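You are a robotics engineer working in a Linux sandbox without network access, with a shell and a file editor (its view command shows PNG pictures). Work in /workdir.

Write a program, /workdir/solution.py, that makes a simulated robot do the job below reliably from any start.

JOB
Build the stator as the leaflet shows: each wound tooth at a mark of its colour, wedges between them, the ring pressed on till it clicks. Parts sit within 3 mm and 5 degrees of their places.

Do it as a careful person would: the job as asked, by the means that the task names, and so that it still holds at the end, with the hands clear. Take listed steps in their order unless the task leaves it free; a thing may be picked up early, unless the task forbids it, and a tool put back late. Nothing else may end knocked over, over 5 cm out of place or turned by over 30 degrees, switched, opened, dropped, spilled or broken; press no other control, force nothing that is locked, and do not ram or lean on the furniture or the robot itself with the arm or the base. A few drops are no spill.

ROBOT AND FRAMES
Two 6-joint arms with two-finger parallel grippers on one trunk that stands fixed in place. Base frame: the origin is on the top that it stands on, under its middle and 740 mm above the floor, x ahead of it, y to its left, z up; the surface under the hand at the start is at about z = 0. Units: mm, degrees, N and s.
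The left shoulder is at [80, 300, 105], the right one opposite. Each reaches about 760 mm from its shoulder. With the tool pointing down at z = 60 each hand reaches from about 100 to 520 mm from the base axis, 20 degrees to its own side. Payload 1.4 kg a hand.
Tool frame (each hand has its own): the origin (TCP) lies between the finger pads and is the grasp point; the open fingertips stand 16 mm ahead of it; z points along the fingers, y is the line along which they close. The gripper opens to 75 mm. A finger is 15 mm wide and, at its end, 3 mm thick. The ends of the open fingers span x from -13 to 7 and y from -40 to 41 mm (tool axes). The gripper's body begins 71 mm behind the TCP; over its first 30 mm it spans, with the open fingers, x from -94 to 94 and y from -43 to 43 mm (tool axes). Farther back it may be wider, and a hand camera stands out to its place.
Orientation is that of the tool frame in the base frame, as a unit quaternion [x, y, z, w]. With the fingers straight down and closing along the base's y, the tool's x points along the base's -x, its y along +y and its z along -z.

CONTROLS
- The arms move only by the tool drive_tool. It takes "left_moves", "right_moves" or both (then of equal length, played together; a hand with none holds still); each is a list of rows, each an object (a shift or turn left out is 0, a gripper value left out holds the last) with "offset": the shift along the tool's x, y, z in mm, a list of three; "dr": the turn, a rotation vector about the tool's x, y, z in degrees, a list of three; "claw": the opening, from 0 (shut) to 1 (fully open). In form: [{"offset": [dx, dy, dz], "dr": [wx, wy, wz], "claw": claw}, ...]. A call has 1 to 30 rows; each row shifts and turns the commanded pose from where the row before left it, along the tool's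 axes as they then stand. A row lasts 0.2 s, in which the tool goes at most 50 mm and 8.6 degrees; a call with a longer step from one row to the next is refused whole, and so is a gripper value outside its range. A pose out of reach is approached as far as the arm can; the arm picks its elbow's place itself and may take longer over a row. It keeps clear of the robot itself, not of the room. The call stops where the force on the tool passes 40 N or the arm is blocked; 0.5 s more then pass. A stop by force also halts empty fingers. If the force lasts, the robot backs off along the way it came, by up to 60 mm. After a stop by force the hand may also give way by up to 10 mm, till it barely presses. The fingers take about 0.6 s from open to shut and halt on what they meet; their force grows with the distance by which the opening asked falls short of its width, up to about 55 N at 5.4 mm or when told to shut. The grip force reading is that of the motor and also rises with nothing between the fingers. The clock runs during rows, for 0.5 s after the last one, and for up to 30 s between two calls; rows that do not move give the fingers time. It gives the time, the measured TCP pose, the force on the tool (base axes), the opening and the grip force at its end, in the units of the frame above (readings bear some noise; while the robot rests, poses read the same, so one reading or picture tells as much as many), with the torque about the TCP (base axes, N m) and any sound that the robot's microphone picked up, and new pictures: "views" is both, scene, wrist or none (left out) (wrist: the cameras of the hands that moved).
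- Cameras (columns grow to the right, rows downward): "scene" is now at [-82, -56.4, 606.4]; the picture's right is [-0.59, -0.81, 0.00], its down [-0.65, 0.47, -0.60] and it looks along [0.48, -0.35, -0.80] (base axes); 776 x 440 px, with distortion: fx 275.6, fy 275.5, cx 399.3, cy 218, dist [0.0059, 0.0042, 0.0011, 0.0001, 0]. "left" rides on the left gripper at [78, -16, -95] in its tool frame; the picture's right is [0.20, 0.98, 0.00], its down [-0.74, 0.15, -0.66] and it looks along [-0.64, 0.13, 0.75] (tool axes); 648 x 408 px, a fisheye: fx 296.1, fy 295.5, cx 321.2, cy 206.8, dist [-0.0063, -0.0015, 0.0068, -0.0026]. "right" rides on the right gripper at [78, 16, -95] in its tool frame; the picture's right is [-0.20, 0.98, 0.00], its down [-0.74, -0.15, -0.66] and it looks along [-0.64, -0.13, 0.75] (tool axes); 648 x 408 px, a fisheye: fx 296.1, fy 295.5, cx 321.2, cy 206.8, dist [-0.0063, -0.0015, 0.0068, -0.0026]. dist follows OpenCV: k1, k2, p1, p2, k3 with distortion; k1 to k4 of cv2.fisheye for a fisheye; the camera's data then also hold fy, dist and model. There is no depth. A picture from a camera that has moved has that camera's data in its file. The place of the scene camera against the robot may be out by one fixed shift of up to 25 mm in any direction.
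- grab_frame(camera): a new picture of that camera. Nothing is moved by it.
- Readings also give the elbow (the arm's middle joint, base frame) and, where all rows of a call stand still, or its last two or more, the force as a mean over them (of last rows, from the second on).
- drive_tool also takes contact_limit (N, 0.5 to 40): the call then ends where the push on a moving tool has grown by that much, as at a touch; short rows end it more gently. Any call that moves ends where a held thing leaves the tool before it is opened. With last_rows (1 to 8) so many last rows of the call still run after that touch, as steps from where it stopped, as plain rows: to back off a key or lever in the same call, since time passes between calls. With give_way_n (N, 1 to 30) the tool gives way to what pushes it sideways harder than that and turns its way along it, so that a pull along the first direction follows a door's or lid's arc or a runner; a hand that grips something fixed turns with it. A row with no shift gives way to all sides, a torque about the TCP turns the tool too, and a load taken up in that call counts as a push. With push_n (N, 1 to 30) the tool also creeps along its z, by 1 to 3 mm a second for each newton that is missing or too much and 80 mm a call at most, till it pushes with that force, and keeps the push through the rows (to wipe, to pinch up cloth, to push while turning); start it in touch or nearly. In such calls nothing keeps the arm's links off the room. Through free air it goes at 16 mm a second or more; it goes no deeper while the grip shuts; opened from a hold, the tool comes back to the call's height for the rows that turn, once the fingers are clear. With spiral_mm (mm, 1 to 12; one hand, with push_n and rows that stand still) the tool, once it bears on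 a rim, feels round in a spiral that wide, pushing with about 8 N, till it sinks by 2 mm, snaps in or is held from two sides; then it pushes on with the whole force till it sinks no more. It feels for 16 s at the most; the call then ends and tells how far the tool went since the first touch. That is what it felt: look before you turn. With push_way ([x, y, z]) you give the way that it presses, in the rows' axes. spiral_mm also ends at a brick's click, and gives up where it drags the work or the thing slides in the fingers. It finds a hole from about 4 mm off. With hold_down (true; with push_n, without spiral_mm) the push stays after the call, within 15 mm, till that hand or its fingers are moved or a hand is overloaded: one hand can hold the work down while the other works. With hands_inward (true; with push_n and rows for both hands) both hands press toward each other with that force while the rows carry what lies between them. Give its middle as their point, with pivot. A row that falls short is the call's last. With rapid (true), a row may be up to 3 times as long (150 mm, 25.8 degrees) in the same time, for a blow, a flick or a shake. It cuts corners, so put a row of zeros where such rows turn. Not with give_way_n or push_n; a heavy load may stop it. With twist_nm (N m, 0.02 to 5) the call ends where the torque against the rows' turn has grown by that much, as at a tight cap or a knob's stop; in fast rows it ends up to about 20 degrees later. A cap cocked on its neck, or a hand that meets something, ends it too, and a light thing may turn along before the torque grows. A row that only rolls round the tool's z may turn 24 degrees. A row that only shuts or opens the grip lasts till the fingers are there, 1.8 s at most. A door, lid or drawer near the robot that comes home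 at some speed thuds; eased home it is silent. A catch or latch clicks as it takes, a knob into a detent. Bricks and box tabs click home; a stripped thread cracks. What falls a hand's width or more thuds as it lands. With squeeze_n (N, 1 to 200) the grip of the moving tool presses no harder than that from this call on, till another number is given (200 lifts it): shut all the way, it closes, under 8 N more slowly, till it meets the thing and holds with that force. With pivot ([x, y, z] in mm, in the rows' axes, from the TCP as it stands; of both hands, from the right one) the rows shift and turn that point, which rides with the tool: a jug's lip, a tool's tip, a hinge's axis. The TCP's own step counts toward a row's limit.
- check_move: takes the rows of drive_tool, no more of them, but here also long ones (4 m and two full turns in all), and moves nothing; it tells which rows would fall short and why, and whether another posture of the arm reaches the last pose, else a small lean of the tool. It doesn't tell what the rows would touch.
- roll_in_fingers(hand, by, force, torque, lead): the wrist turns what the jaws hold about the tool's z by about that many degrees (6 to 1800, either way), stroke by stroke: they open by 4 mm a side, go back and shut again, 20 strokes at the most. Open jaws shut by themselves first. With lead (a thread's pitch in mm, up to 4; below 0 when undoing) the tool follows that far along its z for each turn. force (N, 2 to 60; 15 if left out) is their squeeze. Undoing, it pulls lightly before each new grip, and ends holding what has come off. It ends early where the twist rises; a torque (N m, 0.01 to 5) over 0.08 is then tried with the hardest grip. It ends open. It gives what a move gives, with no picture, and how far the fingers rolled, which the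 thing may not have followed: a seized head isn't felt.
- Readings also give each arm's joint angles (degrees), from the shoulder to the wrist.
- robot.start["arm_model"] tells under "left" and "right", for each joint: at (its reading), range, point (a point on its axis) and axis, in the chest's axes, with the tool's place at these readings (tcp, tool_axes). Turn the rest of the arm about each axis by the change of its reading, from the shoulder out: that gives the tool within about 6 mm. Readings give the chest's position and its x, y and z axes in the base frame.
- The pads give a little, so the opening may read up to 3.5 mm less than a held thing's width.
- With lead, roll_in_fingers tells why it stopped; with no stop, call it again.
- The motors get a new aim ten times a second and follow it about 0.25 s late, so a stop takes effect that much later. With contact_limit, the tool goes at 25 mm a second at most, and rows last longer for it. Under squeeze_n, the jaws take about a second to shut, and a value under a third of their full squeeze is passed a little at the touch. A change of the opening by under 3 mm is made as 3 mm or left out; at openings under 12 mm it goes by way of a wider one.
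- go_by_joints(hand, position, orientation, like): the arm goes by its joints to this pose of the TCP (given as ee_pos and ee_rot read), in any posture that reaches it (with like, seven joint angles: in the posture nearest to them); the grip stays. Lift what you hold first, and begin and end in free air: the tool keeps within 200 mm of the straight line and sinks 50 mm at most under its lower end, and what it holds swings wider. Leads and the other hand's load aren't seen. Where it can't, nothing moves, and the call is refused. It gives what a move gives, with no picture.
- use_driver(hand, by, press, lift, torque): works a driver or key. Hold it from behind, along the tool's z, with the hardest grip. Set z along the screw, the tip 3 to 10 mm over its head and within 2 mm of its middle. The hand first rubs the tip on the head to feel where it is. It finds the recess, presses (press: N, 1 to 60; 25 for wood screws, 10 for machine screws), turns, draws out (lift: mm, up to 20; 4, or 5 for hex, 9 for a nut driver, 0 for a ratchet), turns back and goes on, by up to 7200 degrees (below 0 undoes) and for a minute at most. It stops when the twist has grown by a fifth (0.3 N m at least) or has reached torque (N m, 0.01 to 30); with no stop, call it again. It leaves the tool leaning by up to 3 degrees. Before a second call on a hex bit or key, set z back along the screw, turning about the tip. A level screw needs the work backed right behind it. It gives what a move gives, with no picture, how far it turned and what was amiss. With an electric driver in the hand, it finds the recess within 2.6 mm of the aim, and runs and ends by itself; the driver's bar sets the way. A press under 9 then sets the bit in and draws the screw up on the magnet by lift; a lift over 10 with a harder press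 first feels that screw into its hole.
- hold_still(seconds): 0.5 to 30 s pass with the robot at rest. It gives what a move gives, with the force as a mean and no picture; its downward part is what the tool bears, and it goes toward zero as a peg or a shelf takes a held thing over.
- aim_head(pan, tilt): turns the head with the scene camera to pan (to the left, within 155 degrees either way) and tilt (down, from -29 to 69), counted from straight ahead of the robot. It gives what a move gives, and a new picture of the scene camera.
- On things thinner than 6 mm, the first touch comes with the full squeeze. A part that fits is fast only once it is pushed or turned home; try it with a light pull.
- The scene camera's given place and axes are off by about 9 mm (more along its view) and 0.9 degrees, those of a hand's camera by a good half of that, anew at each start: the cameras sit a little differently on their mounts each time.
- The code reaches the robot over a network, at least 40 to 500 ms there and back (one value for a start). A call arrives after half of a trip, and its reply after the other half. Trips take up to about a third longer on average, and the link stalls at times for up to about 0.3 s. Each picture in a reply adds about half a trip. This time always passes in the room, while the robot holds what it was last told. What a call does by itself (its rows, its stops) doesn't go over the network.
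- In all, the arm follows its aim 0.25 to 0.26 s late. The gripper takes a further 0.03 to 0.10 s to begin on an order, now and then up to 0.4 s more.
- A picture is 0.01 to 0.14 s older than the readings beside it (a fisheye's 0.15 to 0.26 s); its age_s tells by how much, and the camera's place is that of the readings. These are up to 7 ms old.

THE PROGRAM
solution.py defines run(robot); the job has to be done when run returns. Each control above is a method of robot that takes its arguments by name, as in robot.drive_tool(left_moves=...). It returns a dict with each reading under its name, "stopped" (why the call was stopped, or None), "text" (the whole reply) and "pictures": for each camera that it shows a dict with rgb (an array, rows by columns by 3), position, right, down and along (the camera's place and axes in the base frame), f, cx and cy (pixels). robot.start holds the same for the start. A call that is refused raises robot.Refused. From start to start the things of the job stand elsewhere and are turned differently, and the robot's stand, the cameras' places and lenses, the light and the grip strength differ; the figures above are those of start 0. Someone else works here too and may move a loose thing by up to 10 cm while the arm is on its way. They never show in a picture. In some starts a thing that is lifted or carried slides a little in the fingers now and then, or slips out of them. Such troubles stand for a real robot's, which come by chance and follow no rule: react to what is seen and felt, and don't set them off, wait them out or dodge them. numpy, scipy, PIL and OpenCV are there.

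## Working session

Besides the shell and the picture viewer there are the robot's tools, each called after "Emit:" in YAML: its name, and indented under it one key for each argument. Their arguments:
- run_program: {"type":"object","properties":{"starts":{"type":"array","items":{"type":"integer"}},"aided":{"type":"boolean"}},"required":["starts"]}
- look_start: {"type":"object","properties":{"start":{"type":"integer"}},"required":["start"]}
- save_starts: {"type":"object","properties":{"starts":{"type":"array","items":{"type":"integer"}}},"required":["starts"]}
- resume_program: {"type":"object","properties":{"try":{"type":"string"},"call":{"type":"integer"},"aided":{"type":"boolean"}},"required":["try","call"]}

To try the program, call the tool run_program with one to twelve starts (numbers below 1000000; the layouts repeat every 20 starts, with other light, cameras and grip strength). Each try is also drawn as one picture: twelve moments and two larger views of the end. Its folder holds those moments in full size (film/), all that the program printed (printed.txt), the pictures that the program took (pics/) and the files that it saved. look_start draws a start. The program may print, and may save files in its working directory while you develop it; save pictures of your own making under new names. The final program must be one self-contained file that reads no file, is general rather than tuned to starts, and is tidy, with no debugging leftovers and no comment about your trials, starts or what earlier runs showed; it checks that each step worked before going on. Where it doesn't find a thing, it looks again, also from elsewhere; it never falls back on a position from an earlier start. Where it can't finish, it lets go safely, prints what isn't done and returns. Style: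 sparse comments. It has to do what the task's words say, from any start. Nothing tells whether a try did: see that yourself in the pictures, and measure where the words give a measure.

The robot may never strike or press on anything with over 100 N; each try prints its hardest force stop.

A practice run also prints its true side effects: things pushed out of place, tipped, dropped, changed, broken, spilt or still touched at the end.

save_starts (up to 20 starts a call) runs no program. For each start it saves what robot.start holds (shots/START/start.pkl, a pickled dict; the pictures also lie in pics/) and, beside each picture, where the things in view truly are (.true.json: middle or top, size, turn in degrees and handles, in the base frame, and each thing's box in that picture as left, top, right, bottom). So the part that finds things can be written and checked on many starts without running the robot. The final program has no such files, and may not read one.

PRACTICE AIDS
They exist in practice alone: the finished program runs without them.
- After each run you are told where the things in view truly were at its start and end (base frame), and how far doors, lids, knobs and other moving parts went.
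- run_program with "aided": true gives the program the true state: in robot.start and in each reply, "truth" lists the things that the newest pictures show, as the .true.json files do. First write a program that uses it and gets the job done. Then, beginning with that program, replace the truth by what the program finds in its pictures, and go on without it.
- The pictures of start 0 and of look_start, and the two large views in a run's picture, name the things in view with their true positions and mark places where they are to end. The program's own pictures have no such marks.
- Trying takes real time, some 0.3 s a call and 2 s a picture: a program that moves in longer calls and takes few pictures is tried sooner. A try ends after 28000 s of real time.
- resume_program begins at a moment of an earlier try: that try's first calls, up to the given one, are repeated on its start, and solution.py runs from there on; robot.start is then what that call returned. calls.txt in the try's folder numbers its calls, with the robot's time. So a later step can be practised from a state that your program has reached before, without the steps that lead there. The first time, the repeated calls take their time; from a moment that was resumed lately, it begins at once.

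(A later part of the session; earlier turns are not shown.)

View /workdir/a.png

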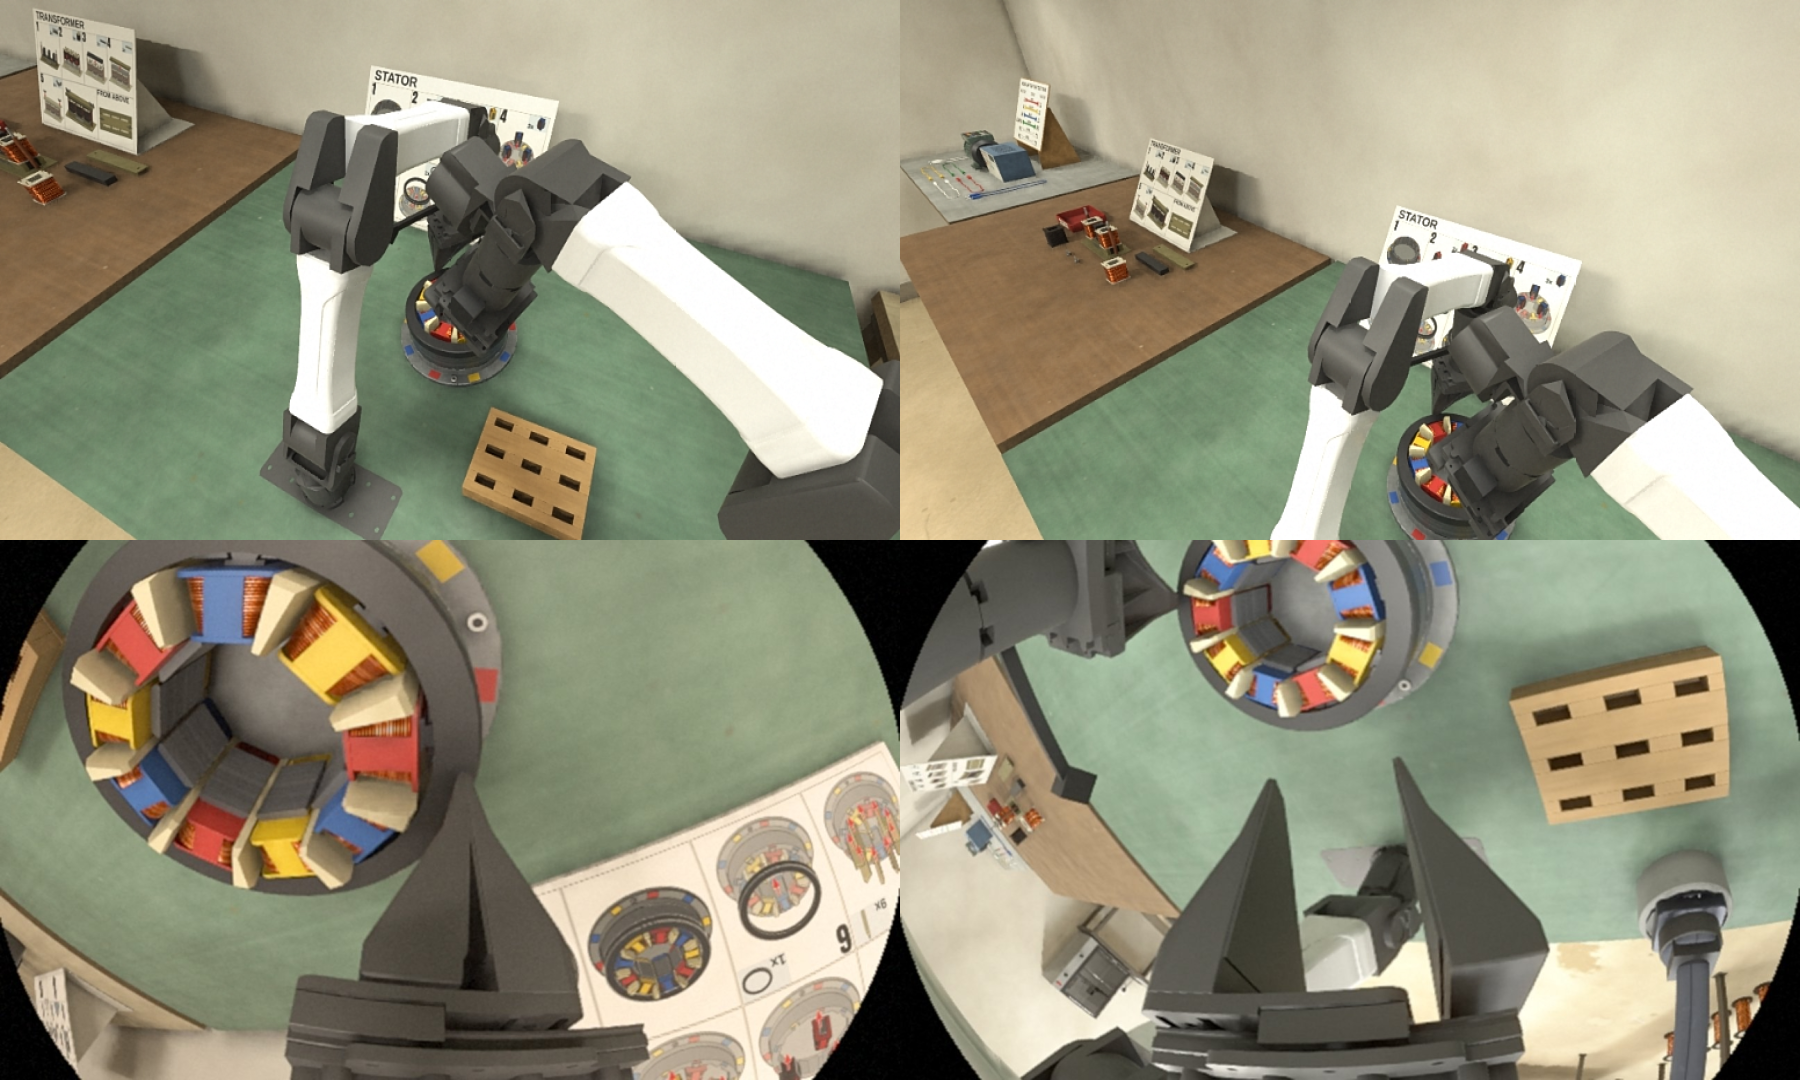

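```bash
cd /workdir; ls; wc -l src/*
```

```text
a.png
dev
pics
runs
shots
solution.py
src
start0
  100 src/a_geom.py
  161 src/b_shapes.py
  168 src/c_vision.py
  270 src/d_arm.py
  135 src/e_find.py
   85 src/f_plan.py
  535 src/g_job.py
 1454 total
```

```bash
cd /workdir; cat src/a_geom.py src/b_shapes.py
```

```text
"""Builds the stator: nine wound teeth, nine wedges between them, and the ring on top.

Units are mm, degrees and N. Poses are 4x4 matrices.
"""
import itertools

import cv2
import numpy as np
from scipy.optimize import linear_sum_assignment
from scipy.spatial import ConvexHull
from scipy.spatial.transform import Rotation


class Trouble(Exception):
    """A step did not work."""


# ---------------------------------------------------------------- poses

def shift(x=0.0, y=0.0, z=0.0):
    M = np.eye(4)
    M[:3, 3] = x, y, z
    return M


def turn(axis, angle):
    i, j = {'x': (1, 2), 'y': (2, 0), 'z': (0, 1)}[axis]
    M = np.eye(4)
    M[i, i] = M[j, j] = np.cos(np.radians(angle))
    M[j, i] = np.sin(np.radians(angle))
    M[i, j] = -M[j, i]
    return M


def inv(M):
    N = np.eye(4)
    N[:3, :3] = M[:3, :3].T
    N[:3, 3] = -M[:3, 3] @ M[:3, :3]
    return N


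def to_vector(M):
    return np.r_[M[:3, 3], Rotation.from_matrix(M[:3, :3]).as_rotvec(degrees=True)]


def from_vector(v):
    M = shift(*v[:3])
    M[:3, :3] = Rotation.from_rotvec(v[3:], degrees=True).as_matrix()
    return M


def apply(M, points):
    return np.asarray(points) @ M[:3, :3].T + M[:3, 3]


def unit(v):
    return v / (np.linalg.norm(v, axis=-1, keepdims=True) + 1e-12)


def bearing(v):
    return np.degrees(np.arctan2(v[1], v[0]))


def tilt(M):
    return np.degrees(np.arccos(np.clip(M[2, 2], -1, 1)))


def apart(A, B):
    return np.linalg.norm(A[:2, 3] - B[:2, 3])


# ---------------------------------------------------------------- kinematics
# Joints: yaw, shoulder, elbow, pitch, side, roll.

DOWN = turn('y', 180)
BASE = {'left': np.array([60.0, 300, 105]), 'right': np.array([60.0, -300, 105])}
LOWEST = np.array([-145, -85, 32, -85, -85, -116.0])
HIGHEST = np.array([145, 115, 170, 86.8, 85, 116.0])
WRIST_TO_TOOL = shift(-44.05, 0, -166.3) @ DOWN


def forward(hand, q):
    return (shift(*BASE[hand]) @ turn('z', q[0]) @ shift(20) @ turn('y', q[1]) @ shift(z=264)
            @ turn('y', q[2] - 90) @ shift(245, 0, 60) @ turn('y', q[3] - 90) @ shift(z=-74)
            @ turn('x', q[4]) @ turn('z', q[5]) @ WRIST_TO_TOOL)


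def inverse(hand, M):
    W = M @ inv(WRIST_TO_TOOL)
    c = W[:3, 3] - BASE[hand]
    yaw = bearing(c)
    N = turn('z', -yaw) @ W
    pitch = np.arctan2(N[0, 2], N[2, 2])
    r, z = np.hypot(c[0], c[1]) + 74 * np.sin(pitch) - 20, c[2] + 74 * np.cos(pitch)
    upper, fore = 264, np.hypot(245, 60)
    span = np.clip(np.hypot(r, z), 20, upper + fore - 0.01)
    shoulder = 90 - bearing((r, z)) - np.degrees(np.arccos((upper ** 2 + span ** 2 - fore ** 2) / (2 * upper * span)))
    elbow = 180 + bearing((245, 60)) - np.degrees(np.arccos((upper ** 2 + fore ** 2 - span ** 2) / (2 * upper * fore)))
    return np.array([yaw, shoulder, elbow, np.degrees(pitch) + 180 - shoulder - elbow,
                     -np.degrees(np.arcsin(np.clip(N[1, 2], -1, 1))), bearing((N[1, 1], N[1, 0]))])


# ---------------------------------------------------------------- shapes

NONE, RED, YELLOW, BLUE, CREAM, WOOD, COPPER, STEEL, MAT, DARK, HAND = range(11)
COLOURS = (RED, YELLOW, BLUE)


class Shape:
    """Convex solids, each of one material. The outlines of the key materials are sought in pictures."""

    def __init__(self, solids, keys=()):
        self.keys, self.first, planes, points, tangents = keys, [], [], [], []
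        for corners, _ in solids:
            hull = ConvexHull(corners)
            self.first.append(len(planes))
            planes += list(np.unique(hull.equations.round(4), axis=0))
            for i, neighbours in enumerate(hull.neighbors):
                for k, j in enumerate(neighbours):
                    if j > i and hull.equations[i, :3] @ hull.equations[j, :3] < 0.9995:
                        a, b = corners[np.delete(hull.simplices[i], k)]
                        n = int(np.linalg.norm(b - a) / 2 + 0.6)
                        points += [a + (b - a) * (t + 0.5) / n for t in range(n)]
                        tangents += [unit(b - a)] * n
        self.planes, self.points, self.tangents = np.float32(planes), np.array(points), np.array(tangents)
        self.materials = np.array([material for _, material in solids])
        self.corners = np.vstack([corners for corners, _ in solids])
        self.middle = (self.corners.min(0) + self.corners.max(0)) / 2
        self.radius = np.linalg.norm(self.corners - self.middle, axis=1).max()

    def distance(self, points):
        """Roughly how far the nearest of the points lies outside."""
        points = points[np.linalg.norm(points - self.middle, axis=1) < self.radius + 15]
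        if not len(points):
            return 15
        return np.maximum.reduceat(points @ self.planes[:, :3].T + self.planes[:, 3], self.first, 1).min()


def cast(rays, bodies):
    """Depth and material of what each ray from the origin meets first."""
    depth, material = np.full(len(rays), np.inf), np.full(len(rays), NONE)
    for shape, M in bodies:
        c = apply(M, shape.middle)
        i = np.flatnonzero(c @ c - np.maximum(rays @ c, 0) ** 2 < shape.radius ** 2)
        if not len(i):
            continue
        slope = np.float32(rays[i] @ M[:3, :3]) @ shape.planes[:, :3].T
        slope[slope == 0] = 1e-9
        t = -(shape.planes[:, :3] @ np.float32(inv(M)[:3, 3]) + shape.planes[:, 3]) / slope
        enter = np.maximum.reduceat(np.where(slope < 0, t, 0), shape.first, 1)
        enter[enter >= np.minimum.reduceat(np.where(slope > 0, t, np.inf), shape.first, 1)] = np.inf
        nearer = enter.min(1) < depth[i]
        depth[i[nearer]], material[i[nearer]] = enter.min(1)[nearer], shape.materials[enter.argmin(1)[nearer]]
    return depth, material


def box(*spans):
    return np.array(list(itertools.product(*spans)), float)


def taper(xs, halves, zs):
    return np.vstack([box([x], (-w, w), zs) for x, w in zip(xs, halves)])


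def rounded(x, half, zs, ry, rz):
    arc = np.linspace(0, np.pi / 2, 4)
    return np.array([[x, side * (half + ry * (np.cos(t) - 1)), z + up * rz * (np.sin(t) - 1)]
                     for side in (-1, 1) for z, up in zip(zs, (-1, 1)) for t in arc])


def arc(radius, angles, zs):
    return np.array([[radius * np.cos(a), radius * np.sin(a), z] for a in np.radians(angles) for z in zs])


def tooth_shape(colour):
    """Origin in the middle of the foot, the dovetail toward +x."""
    def flange(xs, half):
        return np.vstack([rounded(x, half, (0, 68), 3.8, 3.8) for x in xs])
    winding = np.vstack([rounded(-12.6, 12.7, (0.6, 67.4), 5.7, 9), rounded(7.5, 17.6, (0.6, 67.4), 10.6, 9)])
    steel = (13.4, 54.6)
    return Shape([(flange((-14.5, -12.6), 13.35), colour), (flange((7.5, 9.5), 18.2), colour),
                  (box((-12.6, 7.5), (-7, 7), (0, 68)), colour), (winding, COPPER),
                  (taper((-18.3, -14.5), (13.9, 8.1), steel), STEEL), (box((9.5, 10.9), (-6.8, 6.8), steel), STEEL),
                  (taper((10.9, 19.5), (3.8, 7), steel), STEEL)], (colour,))


def housing_shape():
    """Origin on the table, a red slot toward +x."""
    solids = [(arc(102.4, range(0, 360, 5), (0, 8.8)), STEEL)]
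    for k in range(9):
        wall = np.vstack([arc(85.4, range(-20, 21, 5), (8.8, RIM)), box([69.4], (-25.3, 25.3), (8.8, RIM))])
        for corners, material in ((wall, STEEL), (box((79, 85), (-7, 7), (RIM - 0.1, RIM + 0.1)), COLOURS[k % 3]),
                                  (box((88.1, 100.3), (-9, 9), (8.7, 8.9)), COLOURS[k % 3])):
            solids.append((apply(turn('z', 40 * k), corners), material))
    return Shape(solids, COLOURS)


def fingers_shape(opening, material=HAND):
    levels = [((-8.5, 3.6), (-0.07, 2.8), 16), ((-31.8, 3.5), (0.7, 7.7), -10.8), ((-63.1, 3.7), (3.07, 21.7), -45)]
    solids = []
    for side in (-1, 1):
        cuts = [box(xs, [side * (opening / 2 + y) for y in ys], [z]) for xs, ys, z in levels]
        solids += [(np.vstack(pair), material) for pair in zip(cuts, cuts[1:])]
    return Shape(solids, (material,))


RIM = 62.4
HOUSING = housing_shape()
# Origin in the middle of the foot, the thick edge toward +x.
WEDGE = Shape([(np.vstack([taper((-12.3, 12.3), (2.2, 5.1), (4.1, 73.9)), taper((-10.4, 10.5), (1.5, 3.9), (0, 78))]), CREAM)],
              (CREAM,))
RACK = Shape([(box((-78, 78), (-58, 58), (0, 27.7)), WOOD)], (WOOD,))
POCKETS = [shift(52 * i, 40 * j, 6) for i in (-1, 0, 1) for j in (-1, 0, 1)]
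RING = Shape([(np.vstack([arc(r, (a, a + 9), zs) for r in radii]), DARK)
              for radii, zs in (((73.3, 89.4), (7.5, 15)), ((86, 89.4), (0, 7.5))) for a in range(0, 360, 9)], (DARK,))


class Kind:
    """A sort of part.

    grips: (frame with y along the closing line and z toward the part's top, width, cost)
    rests: the ways it can rest on the table; twins: the turns that leave it the same
    nose: the point that enters its seat first; mouth: the height at which it does
    """

    def __init__(self, name, shape, grips, rests, twins=(), span=360, sight=0, nose=(0, 0, 0), mouth=RIM):
        self.name, self.shape, self.grips, self.rests, self.twins = name, shape, grips, rests, [np.eye(4), *twins]
        self.span, self.sight, self.nose, self.mouth = span, sight, np.array(nose, float), mouth
        self.crown = np.array([3, 0, shape.corners[:, 2].max()])


class Part:
    def __init__(self, kind, pose, pocket=None):
        self.kind, self.pose, self.pocket = kind, pose, pocket

    @property
    def middle(self):
        return apply(self.pose, self.kind.shape.middle)

    def overlaps(self, other):
        """Whether two findings are likely of one part."""
        return np.linalg.norm(self.middle - other.middle) < (40 if self.kind is other.kind else 26)


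def lying(shape, angle):
    M = turn('y', 90) @ turn('z', -angle) @ shift(*-shape.middle)
    return shift(z=-apply(M, shape.corners)[:, 2].min()) @ M


def tooth_kind(name, colour):
    shape = tooth_shape(colour)
    grips = [(shift(0.6, 0, 38) @ turn('z', 90), 38, 0), (shift(0, 0, 44), 32, 30)]
    rests = [np.eye(4)] + [lying(shape, angle) for angle in (99, 180, 42, 0)]
    return Kind(name, shape, grips, rests, [shift(z=68) @ turn('x', 180)], sight=50, nose=(15, 0, 13.4))


TEETH = [tooth_kind('red tooth', RED), tooth_kind('yellow tooth', YELLOW), tooth_kind('blue tooth', BLUE)]
WEDGES = Kind('wedge', WEDGE, [(shift(0, 0, 60) @ turn('z', 90), 24.6, 0), (shift(0, 0, 60), 8, 3)],
              [lying(WEDGE, 97), lying(WEDGE, 0)], [shift(z=78) @ turn('x', 180)], sight=6, mouth=76)
RINGS = Kind('ring', RING, [(shift(81.3, 0, 10.5) @ turn('z', 90), 16, 0)], [np.eye(4)],
             [turn('z', angle) for angle in range(40, 360, 40)], span=1)
```

```bash
cd /workdir; cat src/d_arm.py
```

```text
# ---------------------------------------------------------------- arms

PLAY = np.array([0.27, 0.68, 0.5, 0.42, 0.42, 0.38])  # how far friction makes each joint trail its command
PARKED = np.array([0, -25, 60, 85, 0, 0.0])
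LOOKOUT = np.array([-12, 80, 85, 0.0])
CLEAR = 97  # nothing on the table stands higher
TIP = np.array([-2.5, 0, 16])  # between the fingertips


def tool_pose(reply, hand):
    M = shift(*reply[hand + '_ee_pos'])
    M[:3, :3] = Rotation.from_quat(reply[hand + '_ee_rot']).as_matrix()
    return M


def still(count):
    return [{'offset': [0, 0, 0]} for _ in range(count)]


def hand_points(opening):
    """Points on the fingers and the gripper's body, in the tool frame."""
    points = []
    for z in (16, 11, 5, -2, -11, -19, -27, -36, -45, -58):
        back, inner, outer = (np.interp(-z, (-16, 10.8, 45, 71), values)
                              for values in ((-8.5, -31.8, -63.1, -87), (0, 0.7, 3.1, 5), (2.8, 7.7, 21.7, 24)))
        ys = [side * (opening / 2 + y) for side in (-1, 1) for y in (inner, outer)]
        points.append(box(np.linspace(back, 3.6, 5), ys, [z]))
    return np.vstack(points + [box(np.linspace(-94, 94, 11), np.linspace(-43, 43, 5), (-71, -101))])


class Arm:
    """Moves one hand in true coordinates: the joints' readings plus their estimated offsets."""

    def __init__(self, robot, hand):
        self.robot, self.hand, self.base = robot, hand, BASE[hand]
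        self.offsets, self.lag = np.zeros(6), np.zeros(6)
        self.mount = inv(tool_pose(robot.start, hand)) @ camera_pose(robot.start['pictures'][hand])
        self.read(robot.start)
        self.parked = self.aloft = False
        self.held = self.hold = None  # the part in the fingers, and its pose in the tool frame
        self.span = 0

    def read(self, reply):
        self.reply, self.q = reply, inverse(self.hand, tool_pose(reply, self.hand))
        self.width = reply[self.hand + '_width']

    @property
    def pose(self):
        return self.pose_at(self.q)

    def pose_at(self, q):
        return forward(self.hand, q + self.offsets)

    def solve(self, M):
        """The joint readings that put the tool at M, or None."""
        q = inverse(self.hand, M) - self.offsets
        return q if (LOWEST < q).all() and (q < HIGHEST).all() else None

    def leaning(self, M, most=45, pivot=None):
        """M, leant outward about the pivot as little as brings it in reach, or None."""
        if self.solve(M) is not None:
            return M
        wrist = (M @ inv(WRIST_TO_TOOL))[:3, 3] - self.base
        frame = shift(*(M[:3, 3] if pivot is None else pivot)) @ turn('z', bearing(wrist))
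        outward = np.clip((230 - np.hypot(*wrist[:2])) / 20, 0, 3)  # near the base, leaning alone gains no height

        def leant(angle):
            return frame @ shift(outward * angle) @ turn('y', -angle) @ inv(frame) @ M

        for angle in (*range(4, most, 4), most):
            if self.solve(leant(angle)) is not None:
                for step in (2, 1, 0.5, 0.25):
                    if angle > step and self.solve(leant(angle - step)) is not None:
                        angle -= step
                return leant(angle)
        return None

    def joints(self, M, pivot=None):
        M = self.leaning(M, pivot=pivot)
        if M is None:
            raise Trouble('a pose is out of reach')
        return self.solve(M)

    def lowest(self, M, load=None):
        """The lowest point of the fingers and their load, with the tool at M."""
        if load is None:
            load = apply(self.hold, self.held.kind.shape.corners) if self.held else np.zeros((0, 3))
        points = apply(M, np.vstack([hand_points(self.width), load]))
        return points[points[:, 2].argmin()]

    def line(self, start, end, pivot=None):
        """Joint readings along a straight line; pivot is in the tool frame."""
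        change = to_vector(inv(start) @ end)
        n = int(np.linalg.norm(change[:3]) / 20) + 1
        poses = [start @ from_vector(change * (k + 1) / n) for k in range(n)]
        return [self.joints(M, None if pivot is None else apply(M, pivot)) for M in poses]

    def climb(self, M, load=None):
        """The way up from M to where the hand clears everything, and away from the arm's own base."""
        low = self.lowest(M, load)
        path = self.line(M, shift(z=CLEAR - low[2]) @ M, apply(inv(M), low)) if low[2] < CLEAR - 8 else []
        top = self.pose_at(path[-1]) if path else M
        out = (top[:3, 3] - self.base) * [1, 1, 0]
        if np.linalg.norm(out) < 190:
            path.append(self.joints(shift(*unit(out) * 210 - out) @ top))
        return path

    def route(self, M):
        """Up, across and down to M."""
        down = [*self.climb(M)[::-1], self.joints(M)]
        if self.aloft:
            return [np.r_[down[0][0], PARKED[1:5], (self.q[5] + down[0][5]) / 2], *down]
        up = [self.q, *self.climb(self.pose)]
        if abs(up[-1][0] - down[0][0]) > 30:  # an arc would swing wide
            middle = self.pose_at((up[-1] + down[0]) / 2)
            out = (self.pose_at(up[-1])[:2, 3] + self.pose_at(down[0])[:2, 3]) / 2 - self.base[:2]
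            middle[:2, 3] = self.base[:2] + unit(out) * max(np.linalg.norm(out), 240)
            if self.leaning(middle) is not None:
                up.append(self.joints(middle))
        return up[1:] + down

    def rows(self, path, speed=45, swing=8.3):
        """Rows along a path of joint readings, each led by the play of the joints that move."""
        rows, q, lag, way = [], self.q, self.lag, np.zeros(6)
        for goal in path:
            moving = np.abs(goal - q) > 0.03
            start, way = q + lag, np.where(moving, np.sign(goal - q), way)
            q, lag = goal, np.where(moving, PLAY * way, np.clip(lag, -PLAY, PLAY))
            for n in itertools.count(1):
                poses = [forward(self.hand, start + (q + lag - start) * k / n) for k in range(n + 1)]
                steps = np.array([to_vector(inv(A) @ B) for A, B in zip(poses, poses[1:])])
                if (np.linalg.norm(steps.reshape(n, 2, 3), axis=2) < [speed, swing]).all():
                    break
            rows += [{'offset': step[:3].tolist(), 'dr': step[3:].tolist()} for step in steps]
        return rows, q + lag, way

    def possible(self, path):
        """Whether the robot's own body leaves the path free."""
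        reply = self.robot.check_move(**{self.hand + '_moves': self.rows(path, 250, 60)[0][:30]})
        note('check', reply['text'][:150])
        return 'fall short' not in reply['text']

    def drive(self, rows, **options):
        self.read(self.robot.drive_tool(**{self.hand + '_moves': rows}, **options))
        if self.held and self.width < self.span - 6:
            name, self.held = self.held.kind.name, None
            raise Trouble(f'the {name} has slipped out')
        return not self.reply['stopped'] and 'out of reach' not in self.reply['text']

    def move(self, path, opening=None, speed=45, **options):
        rows, aim, way = self.rows(path, speed)
        if opening is not None:
            rows[0]['claw'] = opening / 75
        start, before = self.q, path[-2] if len(path) > 1 else self.q
        self.parked = self.aloft = False
        done = all(self.drive(rows[k:k + 30], **options) for k in range(0, len(rows), 30))
        followed = way * (self.q - before) > 0.05
        self.lag = np.where(followed, PLAY * way, np.clip(aim - self.q, -PLAY, PLAY))
        if not done:
            self.lag = np.zeros(6)
        elif np.abs(aim - start).max() < 15 and (np.abs(aim - self.q) > PLAY + 0.8).any():
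            self.lag = aim - self.q  # something holds the tool back
            note('heldback', self.lag, self.reply[self.hand + '_ft_force'])
        return done

    def travel(self, M, opening=None):
        for _ in range(2):
            if self.move(self.route(M), opening):
                return
        raise Trouble('the way is blocked')

    def slide(self, M, speed=25, pivot=None, **options):
        return self.move(self.line(self.pose, M, pivot), speed=speed, **options)

    def settle(self, M, point=(0, 0, 0), within=1.0, height=3.0):
        """Works against the joints' friction until a point of the tool is where it would be at M."""
        for _ in range(6):
            miss, strained = apply(M, point) - apply(self.pose, point), self.strained()
            twist = np.linalg.norm(to_vector(inv(self.pose) @ M)[3:])
            if np.hypot(*miss[:2]) > 3 or abs(miss[2]) > height or twist > 1.2:
                q = self.joints(M, apply(M, point))
                self.move([np.where(np.abs(q - self.q) > 0.15, q, self.q)])
            elif np.hypot(*miss[:2]) > within:  # yaw and elbow stick least
                axes = np.eye(6)[[0, 2]]
                J = np.array([apply(self.pose_at(self.q + axis), point) - apply(self.pose, point) for axis in axes])
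                self.move([self.q + 0.8 * np.linalg.solve(J[:, :2].T, miss[:2]) @ axes])
            else:
                return
            if self.reply['stopped'] or 'out of reach' in self.reply['text'] or strained and self.strained():
                return

    def strained(self):
        return (np.abs(self.lag) > PLAY + 0.8).any()

    def rise(self):
        path = self.climb(self.pose)
        if path:
            self.move(path)

    def withdraw(self, q):
        """Goes to a high posture, drawing back before it turns."""
        if not self.aloft:
            self.rise()
        self.move([q] if self.aloft else [np.r_[self.q[0], PARKED[1:5], self.q[5] / 2], q])
        self.aloft = True

    def park(self):
        if not self.parked:
            self.withdraw(PARKED)
            self.parked = True

    def grip(self, opening, **options):
        self.drive([{'offset': [0, 0, 0], 'claw': min(1.0, opening / 75)}], **options)

    def look(self):
        picture = self.robot.grab_frame(camera=self.hand)['pictures'][self.hand]
        return View(picture, self.pose @ self.mount, [(fingers_shape(self.width), inv(self.mount))])

    def learn_mount(self):
        """Finds the fingers in the hand's own pictures."""
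        sights = []
        for opening in (15, 41, 75):
            self.grip(opening)
            picture = self.robot.grab_frame(camera=self.hand)['pictures'][self.hand]
            sights.append((View(picture, np.eye(4)), fingers_shape(self.width, DARK)))
        fit = Fit(sights, inv(self.mount), (5, 5, 5, 0.4, 0.4, 0.4), reaches=(16, 12, 8, 5, 3, 2))
        if fit.score > 0.3:
            self.mount = inv(fit.pose)
        return fit.score > 0.3


def sink(arms, depths):
    """Lowers the arms' commands whatever they meet; the soft joints turn the depth into a force."""
    count = min(28, int(np.abs(depths).max() / 4) + 1)
    reply = arms[0].robot.drive_tool(**{arm.hand + '_moves': [{'offset': (-arm.pose[2, :3] * depth / count).tolist()}] * count + still(2)
                                        for arm, depth in zip(arms, depths)})
    for arm in arms:
        arm.read(reply)
        arm.lag = np.zeros(6)
    return reply


class Frame:
    """A running estimate of both arms' joint offsets and of the housing's place."""

    def __init__(self, arms, housing):
        self.arms = arms
        self.state = np.r_[np.zeros(12), housing[:2, 3], bearing(housing[:, 0])]
        self.covariance = np.diag(np.square([1.5] * 12 + [15, 15, 1.5]))

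    def housing(self, state=None):
        x, y, yaw = (self.state if state is None else state)[12:]
        return shift(x, y) @ turn('z', yaw)

    def learn(self, arm, view, fit):
        seen, first = arm.mount @ inv(view.camera) @ fit.pose, 6 * self.arms.index(arm)

        def error(state):
            return to_vector(inv(self.housing(state)) @ forward(arm.hand, arm.q + state[first:first + 6]) @ seen)

        miss = error(self.state)
        J = np.stack([error(self.state + d / 100) - miss for d in np.eye(15)], 1) * 100
        noise = 9 * np.linalg.inv(fit.information) + np.diag(np.square([1.5] * 3 + [0.3] * 3))
        gain = self.covariance @ J.T @ np.linalg.inv(J @ self.covariance @ J.T + noise)
        self.state = self.state - gain @ miss
        self.covariance = self.covariance - gain @ J @ self.covariance
        for k, each in enumerate(self.arms):
            each.offsets = self.state[6 * k:6 * k + 6]
```

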